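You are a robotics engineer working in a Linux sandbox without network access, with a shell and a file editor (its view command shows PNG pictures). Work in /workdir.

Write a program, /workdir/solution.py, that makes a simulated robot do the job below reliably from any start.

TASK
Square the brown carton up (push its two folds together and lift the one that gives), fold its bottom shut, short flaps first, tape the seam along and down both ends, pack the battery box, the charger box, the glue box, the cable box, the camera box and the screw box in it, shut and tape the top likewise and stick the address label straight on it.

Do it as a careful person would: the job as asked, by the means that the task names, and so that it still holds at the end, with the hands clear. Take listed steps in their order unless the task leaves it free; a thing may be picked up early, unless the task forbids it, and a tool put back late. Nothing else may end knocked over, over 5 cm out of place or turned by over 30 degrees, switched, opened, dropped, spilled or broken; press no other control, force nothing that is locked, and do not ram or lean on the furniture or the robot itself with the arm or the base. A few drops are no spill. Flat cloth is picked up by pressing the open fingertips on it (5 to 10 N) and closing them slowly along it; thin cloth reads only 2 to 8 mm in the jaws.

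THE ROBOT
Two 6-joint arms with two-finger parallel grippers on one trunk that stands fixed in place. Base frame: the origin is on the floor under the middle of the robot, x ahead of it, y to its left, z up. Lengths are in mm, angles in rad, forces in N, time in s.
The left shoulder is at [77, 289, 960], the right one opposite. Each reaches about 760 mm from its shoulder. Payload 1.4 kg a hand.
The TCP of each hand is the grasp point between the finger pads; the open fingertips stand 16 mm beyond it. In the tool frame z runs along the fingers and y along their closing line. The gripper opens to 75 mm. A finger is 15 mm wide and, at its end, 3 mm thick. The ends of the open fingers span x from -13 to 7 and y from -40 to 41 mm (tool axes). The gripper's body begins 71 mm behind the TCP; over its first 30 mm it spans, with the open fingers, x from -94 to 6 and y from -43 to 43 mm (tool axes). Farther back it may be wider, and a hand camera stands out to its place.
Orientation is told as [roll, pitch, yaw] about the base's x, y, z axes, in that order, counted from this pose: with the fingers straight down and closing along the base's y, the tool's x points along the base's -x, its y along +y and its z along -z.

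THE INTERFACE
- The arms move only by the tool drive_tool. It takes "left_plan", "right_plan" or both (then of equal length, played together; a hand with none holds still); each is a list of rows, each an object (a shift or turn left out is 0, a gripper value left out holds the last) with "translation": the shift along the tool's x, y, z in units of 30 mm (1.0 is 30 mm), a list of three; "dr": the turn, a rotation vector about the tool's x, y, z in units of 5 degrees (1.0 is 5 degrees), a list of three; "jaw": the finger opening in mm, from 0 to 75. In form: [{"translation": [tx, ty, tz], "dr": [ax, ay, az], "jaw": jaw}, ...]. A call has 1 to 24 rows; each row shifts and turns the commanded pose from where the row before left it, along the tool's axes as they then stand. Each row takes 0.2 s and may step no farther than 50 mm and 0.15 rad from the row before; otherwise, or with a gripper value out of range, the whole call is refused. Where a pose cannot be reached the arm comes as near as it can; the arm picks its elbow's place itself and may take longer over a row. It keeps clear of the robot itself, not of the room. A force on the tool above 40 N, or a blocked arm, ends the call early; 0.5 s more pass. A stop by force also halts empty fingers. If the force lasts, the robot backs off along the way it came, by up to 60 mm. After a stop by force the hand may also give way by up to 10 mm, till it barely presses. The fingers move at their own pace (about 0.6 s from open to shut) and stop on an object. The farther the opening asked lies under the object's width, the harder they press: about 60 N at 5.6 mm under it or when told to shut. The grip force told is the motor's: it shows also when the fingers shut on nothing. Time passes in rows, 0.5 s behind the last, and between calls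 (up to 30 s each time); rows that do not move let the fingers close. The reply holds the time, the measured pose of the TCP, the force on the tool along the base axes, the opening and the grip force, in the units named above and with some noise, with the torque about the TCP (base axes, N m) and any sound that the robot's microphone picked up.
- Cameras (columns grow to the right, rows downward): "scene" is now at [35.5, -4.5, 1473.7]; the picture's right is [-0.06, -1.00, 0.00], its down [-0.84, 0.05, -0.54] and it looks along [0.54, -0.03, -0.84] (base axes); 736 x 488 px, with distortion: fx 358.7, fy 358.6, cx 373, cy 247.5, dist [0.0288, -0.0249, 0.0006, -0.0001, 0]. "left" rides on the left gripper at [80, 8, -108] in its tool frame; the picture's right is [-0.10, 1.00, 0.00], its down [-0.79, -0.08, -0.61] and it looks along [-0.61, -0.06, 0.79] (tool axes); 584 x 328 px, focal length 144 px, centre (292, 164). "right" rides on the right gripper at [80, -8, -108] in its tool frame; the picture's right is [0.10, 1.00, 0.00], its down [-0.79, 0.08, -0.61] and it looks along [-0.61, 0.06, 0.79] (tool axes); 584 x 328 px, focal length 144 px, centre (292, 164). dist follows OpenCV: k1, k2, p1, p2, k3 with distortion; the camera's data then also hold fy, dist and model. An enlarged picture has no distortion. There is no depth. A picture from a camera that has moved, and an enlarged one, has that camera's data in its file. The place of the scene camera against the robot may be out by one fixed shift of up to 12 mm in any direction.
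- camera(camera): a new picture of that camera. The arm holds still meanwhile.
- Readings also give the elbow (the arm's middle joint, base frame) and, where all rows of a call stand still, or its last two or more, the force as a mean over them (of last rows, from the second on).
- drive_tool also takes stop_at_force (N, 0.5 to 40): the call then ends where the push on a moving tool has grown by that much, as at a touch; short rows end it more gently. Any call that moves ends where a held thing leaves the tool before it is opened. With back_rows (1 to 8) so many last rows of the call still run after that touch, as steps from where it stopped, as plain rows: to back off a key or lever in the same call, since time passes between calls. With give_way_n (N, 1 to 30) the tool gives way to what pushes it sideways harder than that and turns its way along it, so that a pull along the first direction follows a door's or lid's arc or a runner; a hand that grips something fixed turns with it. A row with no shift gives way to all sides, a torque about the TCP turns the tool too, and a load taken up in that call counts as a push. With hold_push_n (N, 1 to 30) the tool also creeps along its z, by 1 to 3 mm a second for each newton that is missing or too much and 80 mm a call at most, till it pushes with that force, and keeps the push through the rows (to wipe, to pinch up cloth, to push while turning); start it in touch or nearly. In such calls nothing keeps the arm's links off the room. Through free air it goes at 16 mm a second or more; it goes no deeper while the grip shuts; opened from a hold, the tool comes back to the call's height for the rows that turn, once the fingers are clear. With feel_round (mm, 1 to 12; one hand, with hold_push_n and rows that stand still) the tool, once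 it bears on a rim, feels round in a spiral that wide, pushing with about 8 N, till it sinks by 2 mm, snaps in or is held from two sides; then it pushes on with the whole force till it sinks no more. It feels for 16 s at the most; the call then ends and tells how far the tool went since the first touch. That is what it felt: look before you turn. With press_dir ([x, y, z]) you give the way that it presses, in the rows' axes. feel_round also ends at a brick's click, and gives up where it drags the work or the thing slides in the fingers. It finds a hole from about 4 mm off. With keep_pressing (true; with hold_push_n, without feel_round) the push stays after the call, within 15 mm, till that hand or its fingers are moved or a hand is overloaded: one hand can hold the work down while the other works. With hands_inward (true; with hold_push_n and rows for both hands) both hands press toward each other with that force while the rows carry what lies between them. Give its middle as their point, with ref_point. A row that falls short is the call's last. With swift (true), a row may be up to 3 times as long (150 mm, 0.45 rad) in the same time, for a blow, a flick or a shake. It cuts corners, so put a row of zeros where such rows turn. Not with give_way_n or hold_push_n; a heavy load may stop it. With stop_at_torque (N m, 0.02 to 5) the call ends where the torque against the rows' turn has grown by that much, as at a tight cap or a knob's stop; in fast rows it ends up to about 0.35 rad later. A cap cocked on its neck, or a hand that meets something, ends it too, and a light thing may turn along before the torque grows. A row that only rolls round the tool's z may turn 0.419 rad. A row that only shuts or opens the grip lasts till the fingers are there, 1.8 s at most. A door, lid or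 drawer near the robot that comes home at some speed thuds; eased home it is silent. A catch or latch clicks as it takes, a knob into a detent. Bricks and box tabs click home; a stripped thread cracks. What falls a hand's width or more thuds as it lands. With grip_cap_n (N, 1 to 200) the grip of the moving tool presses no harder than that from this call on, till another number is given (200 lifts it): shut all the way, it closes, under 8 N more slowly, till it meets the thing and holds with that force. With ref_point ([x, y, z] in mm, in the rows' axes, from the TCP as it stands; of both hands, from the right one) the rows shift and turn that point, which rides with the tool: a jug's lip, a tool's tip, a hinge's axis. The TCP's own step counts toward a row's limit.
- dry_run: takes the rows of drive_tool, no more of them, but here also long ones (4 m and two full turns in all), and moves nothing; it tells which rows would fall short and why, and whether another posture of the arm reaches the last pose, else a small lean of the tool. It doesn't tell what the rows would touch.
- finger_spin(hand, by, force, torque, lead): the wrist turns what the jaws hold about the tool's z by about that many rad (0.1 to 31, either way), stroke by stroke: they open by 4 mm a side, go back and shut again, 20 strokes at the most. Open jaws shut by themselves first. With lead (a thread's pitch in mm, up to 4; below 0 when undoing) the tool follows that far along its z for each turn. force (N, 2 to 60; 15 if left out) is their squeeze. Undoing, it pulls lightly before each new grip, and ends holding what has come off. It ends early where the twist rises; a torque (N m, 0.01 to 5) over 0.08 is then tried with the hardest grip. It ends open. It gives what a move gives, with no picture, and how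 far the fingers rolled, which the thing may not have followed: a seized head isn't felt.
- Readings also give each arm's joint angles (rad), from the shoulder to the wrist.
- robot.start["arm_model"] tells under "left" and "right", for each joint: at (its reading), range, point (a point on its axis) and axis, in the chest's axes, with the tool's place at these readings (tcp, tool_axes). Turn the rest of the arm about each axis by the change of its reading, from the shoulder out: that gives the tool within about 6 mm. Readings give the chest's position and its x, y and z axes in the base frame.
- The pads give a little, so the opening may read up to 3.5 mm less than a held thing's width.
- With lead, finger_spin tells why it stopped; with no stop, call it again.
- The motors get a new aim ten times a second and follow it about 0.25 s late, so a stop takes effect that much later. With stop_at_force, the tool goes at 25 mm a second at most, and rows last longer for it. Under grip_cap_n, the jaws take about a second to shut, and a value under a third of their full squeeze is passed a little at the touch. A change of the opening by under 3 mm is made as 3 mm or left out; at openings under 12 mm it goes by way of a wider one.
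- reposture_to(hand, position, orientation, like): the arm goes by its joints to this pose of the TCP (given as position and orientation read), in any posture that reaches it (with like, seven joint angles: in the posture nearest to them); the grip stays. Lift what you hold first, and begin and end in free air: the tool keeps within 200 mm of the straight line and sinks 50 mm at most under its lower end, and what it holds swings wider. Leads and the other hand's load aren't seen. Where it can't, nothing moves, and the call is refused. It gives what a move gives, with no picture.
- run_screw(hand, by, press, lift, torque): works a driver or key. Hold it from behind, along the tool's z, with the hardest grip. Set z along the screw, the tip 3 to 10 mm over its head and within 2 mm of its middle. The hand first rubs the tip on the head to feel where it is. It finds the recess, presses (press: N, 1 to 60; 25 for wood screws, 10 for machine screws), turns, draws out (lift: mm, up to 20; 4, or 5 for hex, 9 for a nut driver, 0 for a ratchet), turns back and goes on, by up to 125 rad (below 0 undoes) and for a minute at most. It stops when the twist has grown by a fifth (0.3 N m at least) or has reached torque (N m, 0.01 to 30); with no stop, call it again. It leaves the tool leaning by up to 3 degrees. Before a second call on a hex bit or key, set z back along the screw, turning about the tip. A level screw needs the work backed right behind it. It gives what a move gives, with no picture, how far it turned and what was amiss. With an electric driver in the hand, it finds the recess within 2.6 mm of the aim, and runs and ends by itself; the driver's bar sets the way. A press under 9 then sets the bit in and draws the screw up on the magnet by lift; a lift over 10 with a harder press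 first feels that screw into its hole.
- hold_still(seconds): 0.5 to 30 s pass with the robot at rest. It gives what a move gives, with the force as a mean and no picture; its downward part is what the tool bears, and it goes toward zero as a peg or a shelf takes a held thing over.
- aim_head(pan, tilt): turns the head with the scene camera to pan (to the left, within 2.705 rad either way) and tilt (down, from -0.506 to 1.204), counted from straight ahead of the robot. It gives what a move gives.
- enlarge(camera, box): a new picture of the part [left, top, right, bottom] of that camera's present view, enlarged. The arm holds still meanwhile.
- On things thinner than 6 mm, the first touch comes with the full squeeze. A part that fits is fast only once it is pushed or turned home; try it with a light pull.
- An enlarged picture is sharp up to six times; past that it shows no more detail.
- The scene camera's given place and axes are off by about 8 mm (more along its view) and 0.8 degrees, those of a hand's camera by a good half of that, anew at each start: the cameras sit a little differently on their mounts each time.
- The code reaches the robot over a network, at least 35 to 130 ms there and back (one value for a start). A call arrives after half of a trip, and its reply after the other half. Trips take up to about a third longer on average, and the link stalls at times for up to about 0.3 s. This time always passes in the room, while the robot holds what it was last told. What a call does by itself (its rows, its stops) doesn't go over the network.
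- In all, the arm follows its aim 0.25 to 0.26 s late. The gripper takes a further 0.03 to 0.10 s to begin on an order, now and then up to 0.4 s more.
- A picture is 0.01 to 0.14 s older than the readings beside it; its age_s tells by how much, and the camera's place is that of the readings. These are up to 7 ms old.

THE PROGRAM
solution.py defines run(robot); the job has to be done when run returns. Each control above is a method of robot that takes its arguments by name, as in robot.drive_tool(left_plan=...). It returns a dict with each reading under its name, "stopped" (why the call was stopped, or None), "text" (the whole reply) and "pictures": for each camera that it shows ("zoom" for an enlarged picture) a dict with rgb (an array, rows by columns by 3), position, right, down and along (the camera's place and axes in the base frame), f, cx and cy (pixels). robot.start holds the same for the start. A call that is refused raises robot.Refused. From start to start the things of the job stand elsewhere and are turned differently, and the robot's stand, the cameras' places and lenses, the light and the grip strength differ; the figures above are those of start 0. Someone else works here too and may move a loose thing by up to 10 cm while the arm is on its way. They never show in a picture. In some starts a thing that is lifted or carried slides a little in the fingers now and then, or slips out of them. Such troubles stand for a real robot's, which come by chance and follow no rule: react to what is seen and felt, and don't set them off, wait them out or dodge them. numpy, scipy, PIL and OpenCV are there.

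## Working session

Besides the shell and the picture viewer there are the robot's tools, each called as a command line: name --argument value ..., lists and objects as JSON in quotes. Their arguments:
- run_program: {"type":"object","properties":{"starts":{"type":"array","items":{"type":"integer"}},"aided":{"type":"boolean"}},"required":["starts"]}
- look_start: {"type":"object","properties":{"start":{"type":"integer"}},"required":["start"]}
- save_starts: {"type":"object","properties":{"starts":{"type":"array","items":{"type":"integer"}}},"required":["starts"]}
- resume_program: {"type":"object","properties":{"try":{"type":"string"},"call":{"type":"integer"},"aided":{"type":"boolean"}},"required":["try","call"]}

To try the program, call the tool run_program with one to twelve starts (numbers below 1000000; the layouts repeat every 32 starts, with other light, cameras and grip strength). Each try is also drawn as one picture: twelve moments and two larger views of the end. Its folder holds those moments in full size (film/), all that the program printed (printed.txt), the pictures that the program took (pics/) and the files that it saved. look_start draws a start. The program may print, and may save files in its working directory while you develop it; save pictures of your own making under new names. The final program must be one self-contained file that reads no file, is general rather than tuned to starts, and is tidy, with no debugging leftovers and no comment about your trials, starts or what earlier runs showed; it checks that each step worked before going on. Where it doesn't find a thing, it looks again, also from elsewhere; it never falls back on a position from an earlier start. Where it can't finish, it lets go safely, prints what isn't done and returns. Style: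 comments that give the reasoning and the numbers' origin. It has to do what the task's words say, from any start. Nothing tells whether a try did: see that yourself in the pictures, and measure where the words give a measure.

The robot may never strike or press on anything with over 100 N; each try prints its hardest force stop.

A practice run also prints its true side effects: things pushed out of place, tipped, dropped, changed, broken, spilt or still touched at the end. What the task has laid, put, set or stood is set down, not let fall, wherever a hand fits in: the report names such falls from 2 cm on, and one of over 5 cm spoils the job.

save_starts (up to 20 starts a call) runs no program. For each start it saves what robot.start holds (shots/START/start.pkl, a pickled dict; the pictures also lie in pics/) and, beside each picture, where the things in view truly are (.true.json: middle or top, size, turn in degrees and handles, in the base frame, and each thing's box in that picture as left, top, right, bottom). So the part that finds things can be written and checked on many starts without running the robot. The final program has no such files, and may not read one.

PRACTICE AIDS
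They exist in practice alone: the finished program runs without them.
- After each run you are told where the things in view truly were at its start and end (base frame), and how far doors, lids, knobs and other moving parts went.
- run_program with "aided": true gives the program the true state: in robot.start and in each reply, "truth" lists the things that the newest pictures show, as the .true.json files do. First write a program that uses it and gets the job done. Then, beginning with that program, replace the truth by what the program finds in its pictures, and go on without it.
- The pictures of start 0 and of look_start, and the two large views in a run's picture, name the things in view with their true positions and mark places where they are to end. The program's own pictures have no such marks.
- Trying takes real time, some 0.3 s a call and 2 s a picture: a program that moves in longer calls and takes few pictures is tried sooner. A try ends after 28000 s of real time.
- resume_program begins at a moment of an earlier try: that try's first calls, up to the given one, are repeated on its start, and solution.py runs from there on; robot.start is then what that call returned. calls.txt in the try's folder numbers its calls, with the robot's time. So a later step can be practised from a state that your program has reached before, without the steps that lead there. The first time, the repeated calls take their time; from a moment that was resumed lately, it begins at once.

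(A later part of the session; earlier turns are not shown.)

run_program --starts '[3,11,19,22,24,26]' --aided true

```text
start 3: the program ran to its end; ended at 1422 s after 802 calls; force stops 0; side effects: order camera was dropped, not set down; order charger was dropped, not set down; order screws was dropped, not set down; charger box was let fall 9 cm into its place; camera box was let fall 16 cm into its place; screw box was let fall 9 cm into its place; picture: runs/141_start3/film.png
truly, at the start (base frame, mm): brown carton middle [395.0, -235.0, 742.0], turned -99.0 degrees; battery box middle [333.0, 6.0, 749.0], turned 125.0 degrees; brown carton inside top [351.0, -228.0, 828.0], turned -99.0 degrees; charger box middle [369.0, 258.0, 757.0], turned -5.0 degrees; glue box middle [356.0, 138.0, 753.0], turned 102.0 degrees; cable box middle [473.0, -13.0, 752.0], turned 27.0 degrees; camera box middle [446.0, 67.0, 751.0], turned 4.0 degrees; screw box middle [578.0, 196.0, 750.0], turned 90.0 degrees; address label middle [645.0, 44.0, 815.0], turned -113.0 degrees; brown carton left bottom flap middle [312.0, -186.0, 749.0], turned to 0.0 degrees (shut 90.0, open 0.0); brown carton left wall middle [401.0, -201.0, 749.0], turned to 2.0 degrees (shut 90.0, open 0.0); brown carton front bottom flap middle [303.0, -220.0, 742.0], turned to 0.0 degrees (shut 90.0, open 0.0); brown carton left top flap middle [490.0, -216.0, 749.0], turned to 0.0 degrees (shut 90.0, open 0.0); brown carton front top flap middle [488.0, -251.0, 742.0], turned to 0.0 degrees (shut 90.0, open 0.0); brown carton back bottom flap middle [275.0, -388.0, 752.0], turned to 0.0 degrees (shut 90.0, open 0.0); brown carton back wall middle [368.0, -403.0, 752.0],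 turned to 178.0 degrees (shut 90.0, open 0.0)
truly, at the end (base frame, mm): brown carton middle [461.0, -39.0, 792.0], turned -91.0 degrees; battery box middle [370.0, -38.0, 756.0], turned 89.0 degrees; brown carton inside top [375.0, -37.0, 748.0], turned -91.0 degrees; charger box middle [428.0, -38.0, 768.0], turned -92.0 degrees; glue box middle [314.0, -40.0, 760.0], turned 88.0 degrees; cable box middle [366.0, -36.0, 777.0], turned 85.0 degrees; camera box middle [380.0, -7.0, 800.0], turned -91.0 degrees; screw box middle [373.0, -68.0, 799.0], turned -86.0 degrees; address label middle [645.0, 44.0, 815.0], turned -113.0 degrees; red tape gun middle [469.0, -663.0, 769.0], turned 14.0 degrees
truly, parts that move: brown carton left bottom flap turns from 90 (shut) to 0 (open) degrees: 0 at the start, 0 to 163 on the way, 89.7 at the end; brown carton left wall turns from 90 (shut) to 0 (open) degrees: 2 at the start, 2 to 93 on the way, 89.3 at the end; brown carton front bottom flap turns from 90 (shut) to 0 (open) degrees: 0 at the start, -0.7 to 90.6 on the way, 90.2 at the end; brown carton left top flap turns from 90 (shut) to 0 (open) degrees: 0 at the start, 0 to 108.7 on the way, 65.2 at the end; brown carton front top flap turns from 90 (shut) to 0 (open) degrees: 0 at the start, -1.5 to 0.5 on the way, -1.4 at the end; brown carton back bottom flap turns from 90 (shut) to 0 (open) degrees: 0 at the start, -1.5 to 90.5 on the way, 90.1 at the end; brown carton back wall turns from 90 (shut) to 0 (open) degrees: 178 at the start, 45 to 178 on the way, 90.7 at the end; brown carton back top flap turns from 90 (shut) to 0 (open) degrees: 0 at the start, -0.1 to 1.2 on the way, 1.1 at the end
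make room: the fingers did not close on the camera
pack the charger box: probe drop charger 0.5
the charger has slipped out
pack the camera box: probe drop camera 0
the camera has slipped out
the camera box has fallen into the carton and cannot be taken again
pack the screw box: probe drop screw 0.3
the screw has slipped out
fold the top flaps: a flap does not give
fold the top flaps: a flap does not give
fold the top flaps: a flap does not give
fold the top flaps: a flap does not give
fold the top flaps: a flap does not give
fold the top flaps: a flap does not give
Not done: fold the top flaps; tape the top; stick the label on

start 11: the program ran to its end; ended at 1402 s after 799 calls; force stops 0; side effects: order cable was dropped, not set down; order screws was dropped, not set down; cable box was let fall 13 cm into its place; screw box was let fall 10 cm into its place; picture: runs/141_start11/film.png
truly, at the start (base frame, mm): brown carton middle [427.0, -151.0, 742.0], turned -78.0 degrees; battery box middle [392.0, 48.0, 749.0], turned -101.0 degrees; brown carton inside top [384.0, -160.0, 828.0], turned -78.0 degrees; charger box middle [283.0, 315.0, 757.0], turned -88.0 degrees; glue box middle [531.0, 324.0, 753.0], turned -20.0 degrees; cable box middle [372.0, 372.0, 752.0], turned 79.0 degrees; camera box middle [521.0, 44.0, 751.0], turned -59.0 degrees; screw box middle [453.0, 137.0, 750.0], turned 5.0 degrees; address label middle [646.0, 154.0, 815.0], turned -108.0 degrees; brown carton left bottom flap middle [332.0, -135.0, 749.0], turned to 0.0 degrees (shut 90.0, open 0.0); brown carton front bottom flap middle [336.0, -170.0, 742.0], turned to 0.0 degrees (shut 90.0, open 0.0); brown carton left wall middle [420.0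, -117.0, 749.0], turned to 2.0 degrees (shut 90.0, open 0.0); brown carton left top flap middle [508.0, -98.0, 749.0], turned to 0.0 degrees (shut 90.0, open 0.0); brown carton front top flap middle [519.0, -131.0, 742.0], turned to 0.0 degrees (shut 90.0, open 0.0); brown carton back bottom flap middle [371.0, -336.0, 752.0], turned to 0.0 degrees (shut 90.0, open 0.0); brown carton back wall middle [463.0, -317.0, 752.0], turned to 178.0 degrees (shut 90.0, open 0.0)
truly, at the end (base frame, mm): brown carton middle [489.0, -57.0, 792.0], turned -91.0 degrees; charger box middle [455.0, -60.0, 762.0], turned -91.0 degrees; camera box middle [476.0, -49.0, 800.0], turned -91.0 degrees; address label middle [646.0, 154.0, 815.0], turned -108.0 degrees; red tape gun middle [440.0, -597.0, 769.0], turned 1.0 degrees
truly, parts that move: brown carton left bottom flap turns from 90 (shut) to 0 (open) degrees: 0 at the start, 0 to 158.4 on the way, 89.7 at the end; brown carton front bottom flap turns from 90 (shut) to 0 (open) degrees: 0 at the start, -2.1 to 90.5 on the way, 90 at the end; brown carton left wall turns from 90 (shut) to 0 (open) degrees: 2 at the start, 2 to 93 on the way, 88.7 at the end; brown carton left top flap turns from 90 (shut) to 0 (open) degrees: 0 at the start, 0 to 153.2 on the way, 90.9 at the end; brown carton front top flap turns from 90 (shut) to 0 (open) degrees: 0 at the start, -1 to 90.3 on the way, 52.9 at the end; brown carton back bottom flap turns from 90 (shut) to 0 (open) degrees: 0 at the start, -2.1 to 90.4 on the way, 90 at the end; brown carton back wall turns from 90 (shut) to 0 (open) degrees: 178 at the start, 45 to 178 on the way, 91.3 at the end; brown carton back top flap turns from 90 (shut) to 0 (open) degrees: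 0 at the start, 0 to 90.3 on the way, 53 at the end
pack the cable box: probe drop cable 0.3
the cable has slipped out
pack the camera box: probe drop camera 0.5
the camera has slipped out
pack the camera box: the carton is not where it was
pack the screw box: probe drop screw 0.5
the screw has slipped out
pack the screw box: the carton is not where it was
the screw box has fallen into the carton and cannot be taken again
Not done: fold the top flaps; tape the top; stick the label on

start 19: the program ran to its end; ended at 1169 s after 664 calls; force stops 0; side effects: order battery was dropped, not set down; order cable was dropped, not set down; order screws was dropped, not set down; battery box was let fall 20 cm into its place; cable box was let fall 11 cm into its place; screw box was let fall 14 cm into its place; picture: runs/141_start19/film.png
truly, at the start (base frame, mm): battery box middle [333.0, 139.0, 749.0], turned -29.0 degrees; brown carton inside top [439.0, -35.0, 828.0], turned -75.0 degrees; charger box middle [343.0, 254.0, 757.0], turned -23.0 degrees; glue box middle [514.0, 265.0, 753.0], turned 80.0 degrees; cable box middle [321.0, 376.0, 752.0], turned -53.0 degrees; camera box middle [673.0, 101.0, 751.0], turned -119.0 degrees; screw box middle [441.0, 265.0, 750.0], turned 91.0 degrees; address label middle [633.0, 225.0, 815.0], turned -80.0 degrees; brown carton left bottom flap middle [386.0, -13.0, 749.0], turned to 0.0 degrees (shut 90.0, open 0.0); brown carton front bottom flap middle [391.0, -48.0, 742.0], turned to 0.0 degrees (shut 90.0, open 0.0); brown carton left wall middle [473.0, 11.0, 749.0], turned to 2.0 degrees (shut 90.0, open 0.0); brown carton back bottom flap middle [436.0, -212.0, 752.0], turned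 to 0.0 degrees (shut 90.0, open 0.0); brown carton back wall middle [526.0, -187.0, 752.0], turned to 178.0 degrees (shut 90.0, open 0.0); brown carton left top flap middle [560.0, 34.0, 749.0], turned to 0.0 degrees (shut 90.0, open 0.0); label feeder middle [659.0, 230.0, 777.0], turned -80.0 degrees; brown carton back top flap middle [617.0, -163.0, 752.0], turned to 0.0 degrees (shut 90.0, open 0.0)
truly, at the end (base frame, mm): brown carton middle [478.0, -24.0, 792.0], turned -90.0 degrees; battery box middle [384.0, -30.0, 756.0], turned -92.0 degrees; charger box middle [442.0, -24.0, 762.0], turned -89.0 degrees; glue box middle [325.0, -23.0, 760.0], turned -89.0 degrees; cable box middle [386.0, -28.0, 777.0], turned 88.0 degrees; camera box middle [435.0, -26.0, 790.0], turned 91.0 degrees; screw box middle [385.0, -23.0, 799.0], turned 90.0 degrees; address label middle [633.0, 225.0, 815.0], turned -80.0 degrees
truly, parts that move: brown carton left bottom flap turns from 90 (shut) to 0 (open) degrees: 0 at the start, 0 to 166 on the way, 89.7 at the end; brown carton front bottom flap turns from 90 (shut) to 0 (open) degrees: 0 at the start, -2 to 90.5 on the way, 90 at the end; brown carton left wall turns from 90 (shut) to 0 (open) degrees: 2 at the start, 2 to 93 on the way, 88.3 at the end; brown carton back bottom flap turns from 90 (shut) to 0 (open) degrees: 0 at the start, -2 to 90.5 on the way, 90 at the end; brown carton back wall turns from 90 (shut) to 0 (open) degrees: 178 at the start, 45 to 178 on the way, 91.7 at the end; brown carton left top flap turns from 90 (shut) to 0 (open) degrees: 0 at the start, -1.5 to 157.3 on the way, 93.1 at the end; brown carton back top flap turns from 90 (shut) to 0 (open) degrees: 0 at the start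, -0.3 to 90.3 on the way, 53.2 at the end; brown carton front top flap turns from 90 (shut) to 0 (open) degrees: 0 at the start, -1.5 to 90.3 on the way, 53 at the end
pack the battery box: probe drop battery 0
the battery has slipped out
pack the cable box: probe drop cable 0.5
the cable has slipped out
pack the screw box: probe drop screw 0
the screw has slipped out
Not done: fold the top flaps; tape the top; stick the label on

start 22: the program ran to its end; ended at 1199 s after 695 calls; force stops 0; side effects: order battery was dropped, not set down; order glue was dropped, not set down; order screws was dropped, not set down; battery box was let fall 21 cm into its place; glue box was let fall 13 cm into its place; screw box was let fall 15 cm into its place; picture: runs/141_start22/film.png
truly, at the start (base frame, mm): brown carton middle [406.0, -47.0, 742.0], turned -84.0 degrees; battery box middle [335.0, 135.0, 749.0], turned 2.0 degrees; brown carton inside top [362.0, -52.0, 828.0], turned -84.0 degrees; charger box middle [294.0, 380.0, 757.0], turned -99.0 degrees; glue box middle [314.0, 270.0, 753.0], turned 29.0 degrees; cable box middle [465.0, 135.0, 752.0], turned -2.0 degrees; camera box middle [558.0, 332.0, 751.0], turned -69.0 degrees; screw box middle [432.0, 246.0, 750.0], turned -150.0 degrees; address label middle [615.0, 200.0, 815.0], turned -90.0 degrees; brown carton left bottom flap middle [313.0, -22.0, 749.0], turned to 0.0 degrees (shut 90.0, open 0.0); brown carton front bottom flap middle [313.0, -58.0, 742.0], turned to 0.0 degrees (shut 90.0, open 0.0); brown carton left wall middle [402.0, -12.0, 749.0], turned to 2.0 degrees (shut 90.0, open 0.0); brown carton back bottom flap middle [331.0, -226.0, 752.0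], turned to 0.0 degrees (shut 90.0, open 0.0); brown carton left top flap middle [491.0, -2.0, 749.0], turned to 0.0 degrees (shut 90.0, open 0.0); brown carton back wall middle [425.0, -216.0, 752.0], turned to 178.0 degrees (shut 90.0, open 0.0); brown carton back top flap middle [518.0, -206.0, 752.0], turned to 0.0 degrees (shut 90.0, open 0.0)
truly, at the end (base frame, mm): brown carton middle [467.0, -30.0, 792.0], turned -93.0 degrees; battery box middle [370.0, -10.0, 755.0], turned -90.0 degrees; brown carton inside top [380.0, -26.0, 748.0], turned -93.0 degrees; charger box middle [432.0, -29.0, 762.0], turned 87.0 degrees; glue box middle [316.0, -28.0, 760.0], turned -91.0 degrees; cable box middle [371.0, -27.0, 775.0], turned -96.0 degrees; camera box middle [422.0, -33.0, 791.0], turned 88.0 degrees; screw box middle [372.0, -29.0, 797.0], turned 85.0 degrees; address label middle [615.0, 200.0, 815.0], turned -90.0 degrees; red tape gun middle [443.0, -516.0, 769.0], turned -8.0 degrees
truly, parts that move: brown carton left bottom flap turns from 90 (shut) to 0 (open) degrees: 0 at the start, 0 to 156.8 on the way, 89.8 at the end; brown carton front bottom flap turns from 90 (shut) to 0 (open) degrees: 0 at the start, -0.1 to 90.5 on the way, 90 at the end; brown carton left wall turns from 90 (shut) to 0 (open) degrees: 2 at the start, 2 to 93.8 on the way, 89.5 at the end; brown carton back bottom flap turns from 90 (shut) to 0 (open) degrees: 0 at the start, 0 to 90.5 on the way, 90 at the end; brown carton left top flap turns from 90 (shut) to 0 (open) degrees: 0 at the start, -1.4 to 154.6 on the way, 91.5 at the end; brown carton back wall turns from 90 (shut) to 0 (open) degrees: 178 at the start, 45 to 178 on the way, 90.5 at the end;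 brown carton back top flap turns from 90 (shut) to 0 (open) degrees: 0 at the start, 0 to 90.3 on the way, 53.2 at the end; brown carton front top flap turns from 90 (shut) to 0 (open) degrees: 0 at the start, -1.3 to 90.4 on the way, 53 at the end
pack the battery box: probe drop battery 0
the battery has slipped out
pack the glue box: probe drop glue 0.3
the glue has slipped out
pack the screw box: probe drop screw 0
the screw has slipped out
Not done: fold the top flaps; tape the top; stick the label on

start 24: the program ran to its end; ended at 1211 s after 712 calls; force stops 0; side effects: order camera was dropped, not set down; camera box was let fall 14 cm into its place; picture: runs/141_start24/film.png
truly, at the start (base frame, mm): brown carton middle [460.0, -189.0, 742.0], turned -74.0 degrees; battery box middle [487.0, 22.0, 749.0], turned 153.0 degrees; brown carton inside top [417.0, -201.0, 828.0], turned -74.0 degrees; charger box middle [323.0, 5.0, 757.0], turned 103.0 degrees; glue box middle [449.0, 125.0, 753.0], turned 155.0 degrees; cable box middle [571.0, 145.0, 752.0], turned 16.0 degrees; camera box middle [327.0, 138.0, 751.0], turned 152.0 degrees; screw box middle [316.0, 231.0, 750.0], turned 23.0 degrees; address label middle [626.0, 26.0, 815.0], turned -119.0 degrees; brown carton left bottom flap middle [364.0, -180.0, 749.0], turned to 0.0 degrees (shut 90.0, open 0.0); brown carton front bottom flap middle [370.0, -215.0, 742.0], turned to 0.1 degrees (shut 90.0, open 0.0); brown carton left wall middle [451.0, -155.0, 749.0], turned to 2.0 degrees (shut 90.0, open 0.0); brown carton left top flap middle [537.0, -130.0, 749.0], turned to 0.0 degrees (shut 90.0, open 0.0); brown carton front top flap middle [551.0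, -163.0, 742.0], turned to 0.0 degrees (shut 90.0, open 0.0); brown carton back bottom flap middle [417.0, -378.0, 752.0], turned to 0.0 degrees (shut 90.0, open 0.0); brown carton back wall middle [507.0, -352.0, 752.0], turned to 178.0 degrees (shut 90.0, open 0.0)
truly, at the end (base frame, mm): brown carton middle [558.0, -53.0, 792.0], turned -85.0 degrees; battery box middle [463.0, -74.0, 755.0], turned 94.0 degrees; brown carton inside top [471.0, -60.0, 748.0], turned -85.0 degrees; charger box middle [525.0, -61.0, 762.0], turned 96.0 degrees; glue box middle [402.0, -69.0, 760.0], turned 95.0 degrees; cable box middle [440.0, -60.0, 775.0], turned -85.0 degrees; camera box middle [534.0, -59.0, 790.0], turned 96.0 degrees; screw box middle [316.0, 231.0, 750.0], turned 23.0 degrees; address label middle [626.0, 26.0, 815.0], turned -119.0 degrees; red tape gun middle [465.0, -571.0, 769.0], turned 4.0 degrees
truly, parts that move: brown carton left bottom flap turns from 90 (shut) to 0 (open) degrees: 0 at the start, -0.6 to 162.8 on the way, 89.7 at the end; brown carton front bottom flap turns from 90 (shut) to 0 (open) degrees: 0.1 at the start, -2.3 to 90.5 on the way, 89.9 at the end; brown carton left wall turns from 90 (shut) to 0 (open) degrees: 2 at the start, 2 to 93.4 on the way, 87.7 at the end; brown carton left top flap turns from 90 (shut) to 0 (open) degrees: 0 at the start, -1.3 to 0 on the way, -1.3 at the end; brown carton front top flap turns from 90 (shut) to 0 (open) degrees: 0 at the start, -1.5 to 0.5 on the way, -0.6 at the end; brown carton back bottom flap turns from 90 (shut) to 0 (open) degrees: 0 at the start, -2.2 to 90.5 on the way, 89.9 at the end; brown carton back wall turns from 90 (shut) to 0 (open) degrees: 178 at the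 start, 45 to 178 on the way, 92.3 at the end; brown carton back top flap turns from 90 (shut) to 0 (open) degrees: -0.1 at the start, -0.2 to 1.1 on the way, 0.5 at the end
pack the glue box: probe drop glue 0.3
the glue has slipped out
pack the camera box: probe drop camera 0.3
the camera has slipped out
pack the camera box: the carton is not where it was
pack the camera box: the carton is not where it was
pack the camera box: the carton is not where it was
pack the camera box: the carton is not where it was
pack the camera box: the left hand cannot reach [523. -70. 861.]
Not done: pack the camera box; pack the screw box; fold the top flaps; tape the top; stick the label on

start 26: the program ran to its end; ended at 1191 s after 689 calls; force stops 0; side effects: order glue was dropped, not set down; order camera was dropped, not set down; order screws was dropped, not set down; glue box was let fall 14 cm into its place; camera box was let fall 12 cm into its place; screw box was let fall 13 cm into its place; picture: runs/141_start26/film.png
truly, at the start (base frame, mm): brown carton middle [390.0, -155.0, 742.0], turned -90.0 degrees; battery box middle [256.0, 39.0, 749.0], turned 30.0 degrees; brown carton inside top [345.0, -155.0, 828.0], turned -90.0 degrees; charger box middle [313.0, 295.0, 757.0], turned 63.0 degrees; glue box middle [221.0, 191.0, 753.0], turned -89.0 degrees; cable box middle [287.0, 148.0, 752.0], turned 101.0 degrees; camera box middle [505.0, 207.0, 751.0], turned 126.0 degrees; screw box middle [414.0, 137.0, 750.0], turned -177.0 degrees; address label middle [565.0, 100.0, 815.0], turned -90.0 degrees; brown carton left bottom flap middle [300.0, -120.0, 749.0], turned to 0.0 degrees (shut 90.0, open 0.0); brown carton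 front bottom flap middle [296.0, -155.0, 742.0], turned to 0.0 degrees (shut 90.0, open 0.0); brown carton left wall middle [390.0, -120.0, 749.0], turned to 2.0 degrees (shut 90.0, open 0.0); brown carton left top flap middle [480.0, -120.0, 749.0], turned to 0.0 degrees (shut 90.0, open 0.0); brown carton front top flap middle [484.0, -155.0, 742.0], turned to 0.0 degrees (shut 90.0, open 0.0); brown carton back bottom flap middle [296.0, -325.0, 752.0], turned to 0.0 degrees (shut 90.0, open 0.0); brown carton back wall middle [390.0, -325.0, 752.0], turned to 178.0 degrees (shut 90.0, open 0.0)
truly, at the end (base frame, mm): brown carton middle [446.0, -72.0, 792.0], turned -93.0 degrees; battery box middle [353.0, -65.0, 756.0], turned -91.0 degrees; charger box middle [414.0, -72.0, 762.0], turned -90.0 degrees; glue box middle [298.0, -65.0, 760.0], turned -94.0 degrees; cable box middle [354.0, -69.0, 777.0], turned 88.0 degrees; camera box middle [405.0, -67.0, 790.0], turned 89.0 degrees; screw box middle [354.0, -68.0, 799.0], turned 89.0 degrees; address label middle [565.0, 100.0, 815.0], turned -90.0 degrees; red tape gun middle [391.0, -614.0, 769.0], turned -7.0 degrees
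truly, parts that move: brown carton left bottom flap turns from 90 (shut) to 0 (open) degrees: 0 at the start, 0 to 156 on the way, 89.7 at the end; brown carton front bottom flap turns from 90 (shut) to 0 (open) degrees: 0 at the start, -0.1 to 90.4 on the way, 90 at the end; brown carton left wall turns from 90 (shut) to 0 (open) degrees: 2 at the start, 2 to 92.9 on the way, 88.3 at the end; brown carton left top flap turns from 90 (shut) to 0 (open) degrees: 0 at the start, -1.3 to 157.5 on the way, 93.3 at the end; brown carton front top flap turns from 90 (shut) to 0 (open) degrees: 0 at the start, -1.1 to 90.4 on the way, 53 at the end; brown carton back bottom flap turns from 90 (shut) to 0 (open) degrees: 0 at the start, 0 to 90.4 on the way, 90 at the end; brown carton back wall turns from 90 (shut) to 0 (open) degrees: 178 at the start, 45 to 178 on the way, 91.7 at the end; brown carton back top flap turns from 90 (shut) to 0 (open) degrees: 0 at the start, 0 to 90.3 on the way, 53.1 at the end
pack the glue box: probe drop glue 0.3
the glue has slipped out
pack the camera box: probe drop camera 0.3
the camera has slipped out
pack the screw box: probe drop screw 0.3
the screw has slipped out
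Not done: fold the top flaps; tape the top; stick the label on
```

```bash
cd /workdir && cat mk.sh && wc -l src/*.py && diff -r src tmp/src_ctx24b | head -200
```

```text
#!/bin/bash
# mk.sh [extra files]: build solution.py from src (+ dev extras)
cd /workdir; ./build.sh src/core.py src/bot.py src/things.py src/see.py src/find.py src/room.py src/poses.py src/scene.py src/plan.py src/job.py "$@"
   245 src/bot.py
   152 src/core.py
   110 src/dbg.py
   119 src/dev.py
    90 src/find.py
   980 src/job.py
   269 src/plan.py
   235 src/poses.py
    97 src/room.py
   331 src/scene.py
   216 src/see.py
   110 src/things.py
  2954 total
diff -r src/dbg.py tmp/src_ctx24b/dbg.py
76c76
<            'bring_near take_again centre_in_carton take_label stick_label return_gun back_off').split():
---
>            'bring_near centre_in_carton take_label stick_label return_gun back_off').split():
diff -r src/job.py tmp/src_ctx24b/job.py
143,145d142
<         if self.holds(hand):
<             self.world[name] = np.array(place[:3])
<             scene.on_table.add(name)
146a144,145
>         self.world[name] = np.array(place[:3])
>         scene.on_table.add(name)
732,752d730
<     def take_again(self, name):
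<         """A box that has fallen into the carton is gripped there, to be set down properly. False if it lies so that the
<         hand, which has 15 mm of play between the carton's ends, cannot get at it."""
<         arms, grasp, (length, width, _) = self.arms, grasps_for(name, upright=True)[0], BOXES[name]
<         place, share = self.scene.locate_inside(name, self.packed)
<         ahead, along = in_carton_frame(self.carton, place)
<         if share < 0.3 or abs(wrap(place[2] - self.carton[2] - 90, 180)) > 35 or abs(along + 18) > length / 2 + 10:
<             return False
<         place[:2] = local(self.carton, ahead, np.clip(along, -15, 15), 0)[:2]
<         jaw = min(width + (28 if abs(ahead) < 30 else 14), 75)
<         arms.grip("left", jaw)
<         with self.in_carton(packing_pose(self.carton, name, grasp, place)):
<             arms.settle("left", within=2, tries=2)
<             arms.shift("left", -10 * Z, step=4)
<             arms.grip("left", 0, grip_cap_n=40)
<             if 10 < arms.grip("left", 0) < width + 8:
<                 self.note_grip("left", name, grasp)
<             else:
<                 arms.grip("left", jaw, grip_cap_n=200)
<         return self.holds("left")
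< 
756d733
<         fell_in = False
760,770c737,745
<             fell_in = scene.sees_inside(name)
<         if fell_in and not any(self.take_again(name) for _ in range(2)):
<             print(f"the {name} box has fallen into the carton and cannot be taken again")
<             return self.packed.add(name)
<         if not fell_in:
<             if self.holds("left") and distance(self.carton, self.plan.packing) > 14:
<                 self.park(name)
<             self.move_to(self.plan.packing)
<             self.fetch(name)
<             self.bring_near()
<             scene.go("left", self.over_carton())
---
>             if scene.sees_inside(name):
>                 return self.packed.add(name)
>         if self.holds("left") and distance(self.carton, self.plan.packing) > 14:
>             self.park(name)
>         self.move_to(self.plan.packing)
>         self.fetch(name)
>         grasp = self.held["left"][1]
>         self.bring_near()
>         scene.go("left", self.over_carton())
773c748
<         with self.in_carton(packing_pose(self.carton, name, self.held["left"][1])):
---
>         with self.in_carton(packing_pose(self.carton, name, grasp)):
diff -r src/poses.py tmp/src_ctx24b/poses.py
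148,164c148,150
< def in_carton_frame(carton, place):
<     """How far ahead of and left of the carton's middle a place is."""
<     return (place[:2] - carton[:2]) @ turn(Z, carton[2])[:2, :2]
< 
< 
< def resting_height(carton, place, packed):
<     """The height at which a box comes to rest that falls into the carton at this place."""
<     ahead = in_carton_frame(carton, place)[0]
<     under = [other for other in packed if abs(ahead - LANES[other][0]) < BOXES[other][1] / 2 + 5]
<     return max([TABLE + 2 * CARD] + [berth(carton, other)[3] + BOXES[other][2] for other in under])
< 
< 
< def packing_pose(carton, name, grasp, place=None):
<     """The left hand lengthwise in the carton, camera to the left: only so does it fit in. Unless another place is
<     given, the box is in its berth."""
<     lean = LANES[name][2] if place is None else np.clip(0.4 * in_carton_frame(carton, place)[0], -22, 22)
<     x, y, _, underside = berth(carton, name) if place is None else place
---
> def packing_pose(carton, name, grasp):
>     """The left hand lengthwise in the carton, camera to the left: only so does it fit in."""
>     (x, y, _, underside), lean = berth(carton, name), LANES[name][2]
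diff -r src/scene.py tmp/src_ctx24b/scene.py
291,292c291,293
<     def patch_inside(self, name, view):
<         """The spots inside the open carton, 3 mm apart, that show the colour of this box."""
---
>     def sees_inside(self, name):
>         """Whether the left hand, over the open carton, sees that box's colour on 6 square cm of its inside."""
>         view = self.look("left")
298,312c299,302
<             return spots[(light > 2 * np.nanmedian(light)) & (np.linalg.norm(lookup(view.tint, pixels), axis=2) < 0.2)]
<         return spots[lookup(view.likeliest(name).astype(np.float32), pixels) > 0.4]
< 
<     def sees_inside(self, name):
<         """Whether the left hand, over the open carton, sees 6 square cm of that box in it."""
<         return len(self.patch_inside(name, self.look("left"))) * 3 ** 2 > 600
< 
<     def locate_inside(self, name, packed):
<         """The state of a box that has fallen into the carton, on its floor or on packed ones, and its share."""
<         view, carton = self.look("left"), self.world["carton"]
<         place = self.patch_inside(name, view).mean(0)
<         for _ in range(2):
<             guesses = [vec(*place[:2], carton[2] + 90 + turned, resting_height(carton, place, packed)) for turned in (0, 30, -30, 60, -60, 90)]
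<             place, share = self.best_match(name, guesses, view, (15, 15, 12), (20, 10, 4), 0.8)
<         return place, share
---
>             like = (light > 2 * np.nanmedian(light)) & (np.linalg.norm(lookup(view.tint, pixels), axis=2) < 0.2)
>         else:
>             like = lookup(view.likeliest(name).astype(np.float32), pixels) > 0.4
>         return np.sum(like) * 3 ** 2 > 600
```

```bash
cd /workdir && grep -h 'DROP\|INSIDE' runs/141_*/log.txt | cut -c1-200 | head -60; cat tmp/p_drop.py
```

```text
[456  846]  DROP cable 0.3 [395. -65. 919.]
[467  865]   INSIDE cable [-5.8 -2.1] -2 765 0.82 | true [403.0, -57.0, 777.0] -93.0 tilt 0 @467 [408.0, -55.0, 748.0]
[510  929]  DROP camera 0.5 [421. -65. 893.]
[521  948]   INSIDE camera [68.5 -7.1] 0 781 0.00 | true [467.0, -54.0, 800.0] -89.0 tilt 90 @521 [408.0, -55.0, 748.0]
[522  948]   INSIDE camera [69.9 -4.4] 4 781 0.58 | true [467.0, -54.0, 800.0] -89.0 tilt 90 @522 [408.0, -55.0, 748.0]
[650 1158]  DROP screw 0.5 [393. -69. 899.]
[661 1177]   INSIDE screw [ 6.3 -5.8] -2 789 0.77 | true [410.0, -60.0, 799.0] -93.0 tilt 0 @661 [405.0, -55.0, 748.0]
[675 1194]   INSIDE screw [3.7 4.8] -7 789 0.64 | true [410.0, -54.0, 785.0] -99.0 tilt 138 @675 [389.0, -51.0, 748.0]
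[688 1214]   INSIDE screw [17.9  3.3] -4 789 0.68 | true [410.0, -54.0, 785.0] -99.0 tilt 138 @688 [389.0, -51.0, 748.0]
[702 1232]   INSIDE screw [5.5 8.1] 1 789 0.72 | true [396.0, -54.0, 775.0] -97.0 tilt 180 @702 [387.0, -51.0, 748.0]
[377  688]  DROP battery 0 [386. -35. 964.]
[387  705]   INSIDE battery [-6.7 15.7] -3 747 0.88 | true [390.0, -19.0, 755.0] -93.0 tilt 3 @387 [397.0, -32.0, 748.0]
[485  875]  DROP cable 0.5 [379. -44. 887.]
[495  892]   INSIDE cable [-8.5  0.6] -1 765 0.93 | true [385.0, -25.0, 777.0] 89.0 tilt 0 @495 [395.0, -24.0, 748.0]
[562  997]  DROP screw 0 [382. -28. 969.]
[572 1015]   INSIDE screw [ 1.6 16.2] -2 789 0.70 | true [395.0, -9.0, 799.0] 88.0 tilt 0 @572 [395.0, -24.0, 748.0]
[416  744]  DROP battery 0 [383. -19. 967.]
[425  760]   INSIDE battery [-6.6 35.9] -4 747 0.90 | true [375.0, 3.0, 756.0] -92.0 tilt 4 @425 [384.0, -30.0, 748.0]
[491  867]  DROP glue 0.3 [365. -41. 918.]
[500  883]   INSIDE glue [-23.    1.5] 2 765 0.87 | true [358.0, -25.0, 776.0] -87.0 tilt 3 @500 [382.0, -22.0, 748.0]
[594 1033]  DROP screw 0 [380. -31. 964.]
[603 1048]   INSIDE screw [-2.7 -0.8] -5 789 0.65 | true [375.0, -23.0, 797.0] 86.0 tilt 3 @603 [382.0, -22.0, 748.0]
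[490  878]  DROP glue 0.3 [361. -65. 919.]
[500  895]   INSIDE glue [-20.2   7.3] 1 765 0.95 | true [357.0, -46.0, 776.0] 89.0 tilt 3 @500 [378.0, -50.0, 748.0]
[566 1002]  DROP camera 0.3 [391. -68. 924.]
[576 1020]   INSIDE camera [66.8 -8.5] -3 781 1.00 | true [441.0, -57.0, 791.0] 87.0 tilt 177 @576 [378.0, -50.0, 748.0]
[589 1038]   INSIDE camera [ 97.5 -24.4] 0 747 0.70 | true [461.0, -57.0, 790.0] 92.0 tilt 177 @589 [400.0, -53.0, 748.0]
[601 1056]   INSIDE camera [65.6 -6.3] 0 781 0.95 | true [461.0, -57.0, 790.0] 92.0 tilt 177 @601 [400.0, -53.0, 748.0]
[616 1075]   INSIDE camera [102.2 -12.1] -1 747 0.60 | true [487.0, -58.0, 790.0] 93.0 tilt 177 @616 [425.0, -55.0, 748.0]
[628 1094]   INSIDE camera [66.9 -6.4] -1 781 0.82 | true [487.0, -58.0, 790.0] 93.0 tilt 177 @628 [425.0, -55.0, 748.0]
[643 1113]   INSIDE camera [102.3 -24.3] -1 747 0.75 | true [511.0, -59.0, 790.0] 94.0 tilt 177 @643 [447.0, -58.0, 748.0]
[656 1132]   INSIDE camera [68.1 -6.8] -2 781 0.70 | true [511.0, -59.0, 790.0] 94.0 tilt 177 @656 [447.0, -58.0, 748.0]
[671 1151]   INSIDE camera [102.9 -22.9] -1 747 0.70 | true [534.0, -59.0, 790.0] 96.0 tilt 177 @671 [471.0, -60.0, 748.0]
[683 1170]   INSIDE camera [64.9 -4.7] 1 781 0.95 | true [534.0, -59.0, 790.0] 96.0 tilt 177 @683 [471.0, -60.0, 748.0]
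[462  827]  DROP glue 0.3 [343. -73. 921.]
[472  844]   INSIDE glue [-18.1   1.8] -1 765 0.97 | true [341.0, -63.0, 778.0] -91.0 tilt 0 @472 [360.0, -65.0, 748.0]
[539  947]  DROP camera 0.3 [369. -75. 928.]
[549  964]   INSIDE camera [34.   0.7] -1 781 0.91 | true [389.0, -61.0, 797.0] 84.0 tilt 19 @549 [359.0, -65.0, 748.0]
[588 1025]  DROP screw 0.3 [355. -71. 925.]
[598 1042]   INSIDE screw [-0.6  7.4] -1 789 1.00 | true [357.0, -57.0, 799.0] 89.0 tilt 0 @598 [359.0, -65.0, 748.0]
[455  833]  DROP charger 0.5 [392. -55. 886.]
[465  850]   INSIDE charger [60.8 -1.6] 0 747 0.60 | true [433.0, -43.0, 767.0] -91.0 tilt 90 @465 [380.0, -41.0, 748.0]
[557  999]  DROP camera 0 [363. -20. 967.]
[566 1014]   INSIDE camera [ 2.6 27.5] -4 789 0.77 | true [377.0, -9.0, 800.0] -97.0 tilt 0 @566 [374.0, -36.0, 748.0]
[567 1014]   INSIDE camera [ 2.6 27.3] -4 789 0.83 | true [377.0, -9.0, 800.0] -97.0 tilt 0 @567 [374.0, -36.0, 748.0]
[590 1060]  DROP screw 0.3 [363. -46. 923.]
[600 1077]   INSIDE screw [ 20.2 -36.6] 5 789 0.57 | true [391.0, -73.0, 799.0] -87.0 tilt 16 @600 [374.0, -36.0, 748.0]

# probe: let boxes fall over the carton
import random
STOP_AFTER = 'fold the top flaps'
DROPS = {}
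_in = Job.in_carton
def in_carton(self, pose):
    if not DROPS:
        random.seed(int(abs(self.world['gun'][0] * 1000)))
        names = random.sample(list(BOXES), 3)
        DROPS.update({n: n in names for n in BOXES})
    name = self.held.get('left', [None])[0]
    if name and DROPS[name]:
        DROPS[name] = False
        t = random.choice((0, 0, 0.3, 0.5)); entry = self.arms.goal('left')
        self.arms.line('left', shifted(blend(entry, shifted(pose, 38 * Z), t), Y * (random.uniform(0, 50) if t == 0 else 0)), step=15)
        self.arms.grip('left', 75); self.arms.grip('left', 0)
        log('DROP', name, t, np.round(self.arms.spot('left')))
        raise Failed(f'probe drop {name} {t}')
    return _in(self, pose)
Job.in_carton = in_carton
_li = Scene.locate_inside
def locate_inside(self, name, packed):
    place, share = _li(self, name, packed); c = self.world['carton']
    log('INSIDE', name, in_carton_frame(c, place), round(wrap(place[2] - c[2] - 90, 180)), round(place[3]), f'{share:.2f}', '| true', true_of(name), TRUTH.get('inside', {}).get('top'))
    return place, share
Scene.locate_inside = locate_inside
```

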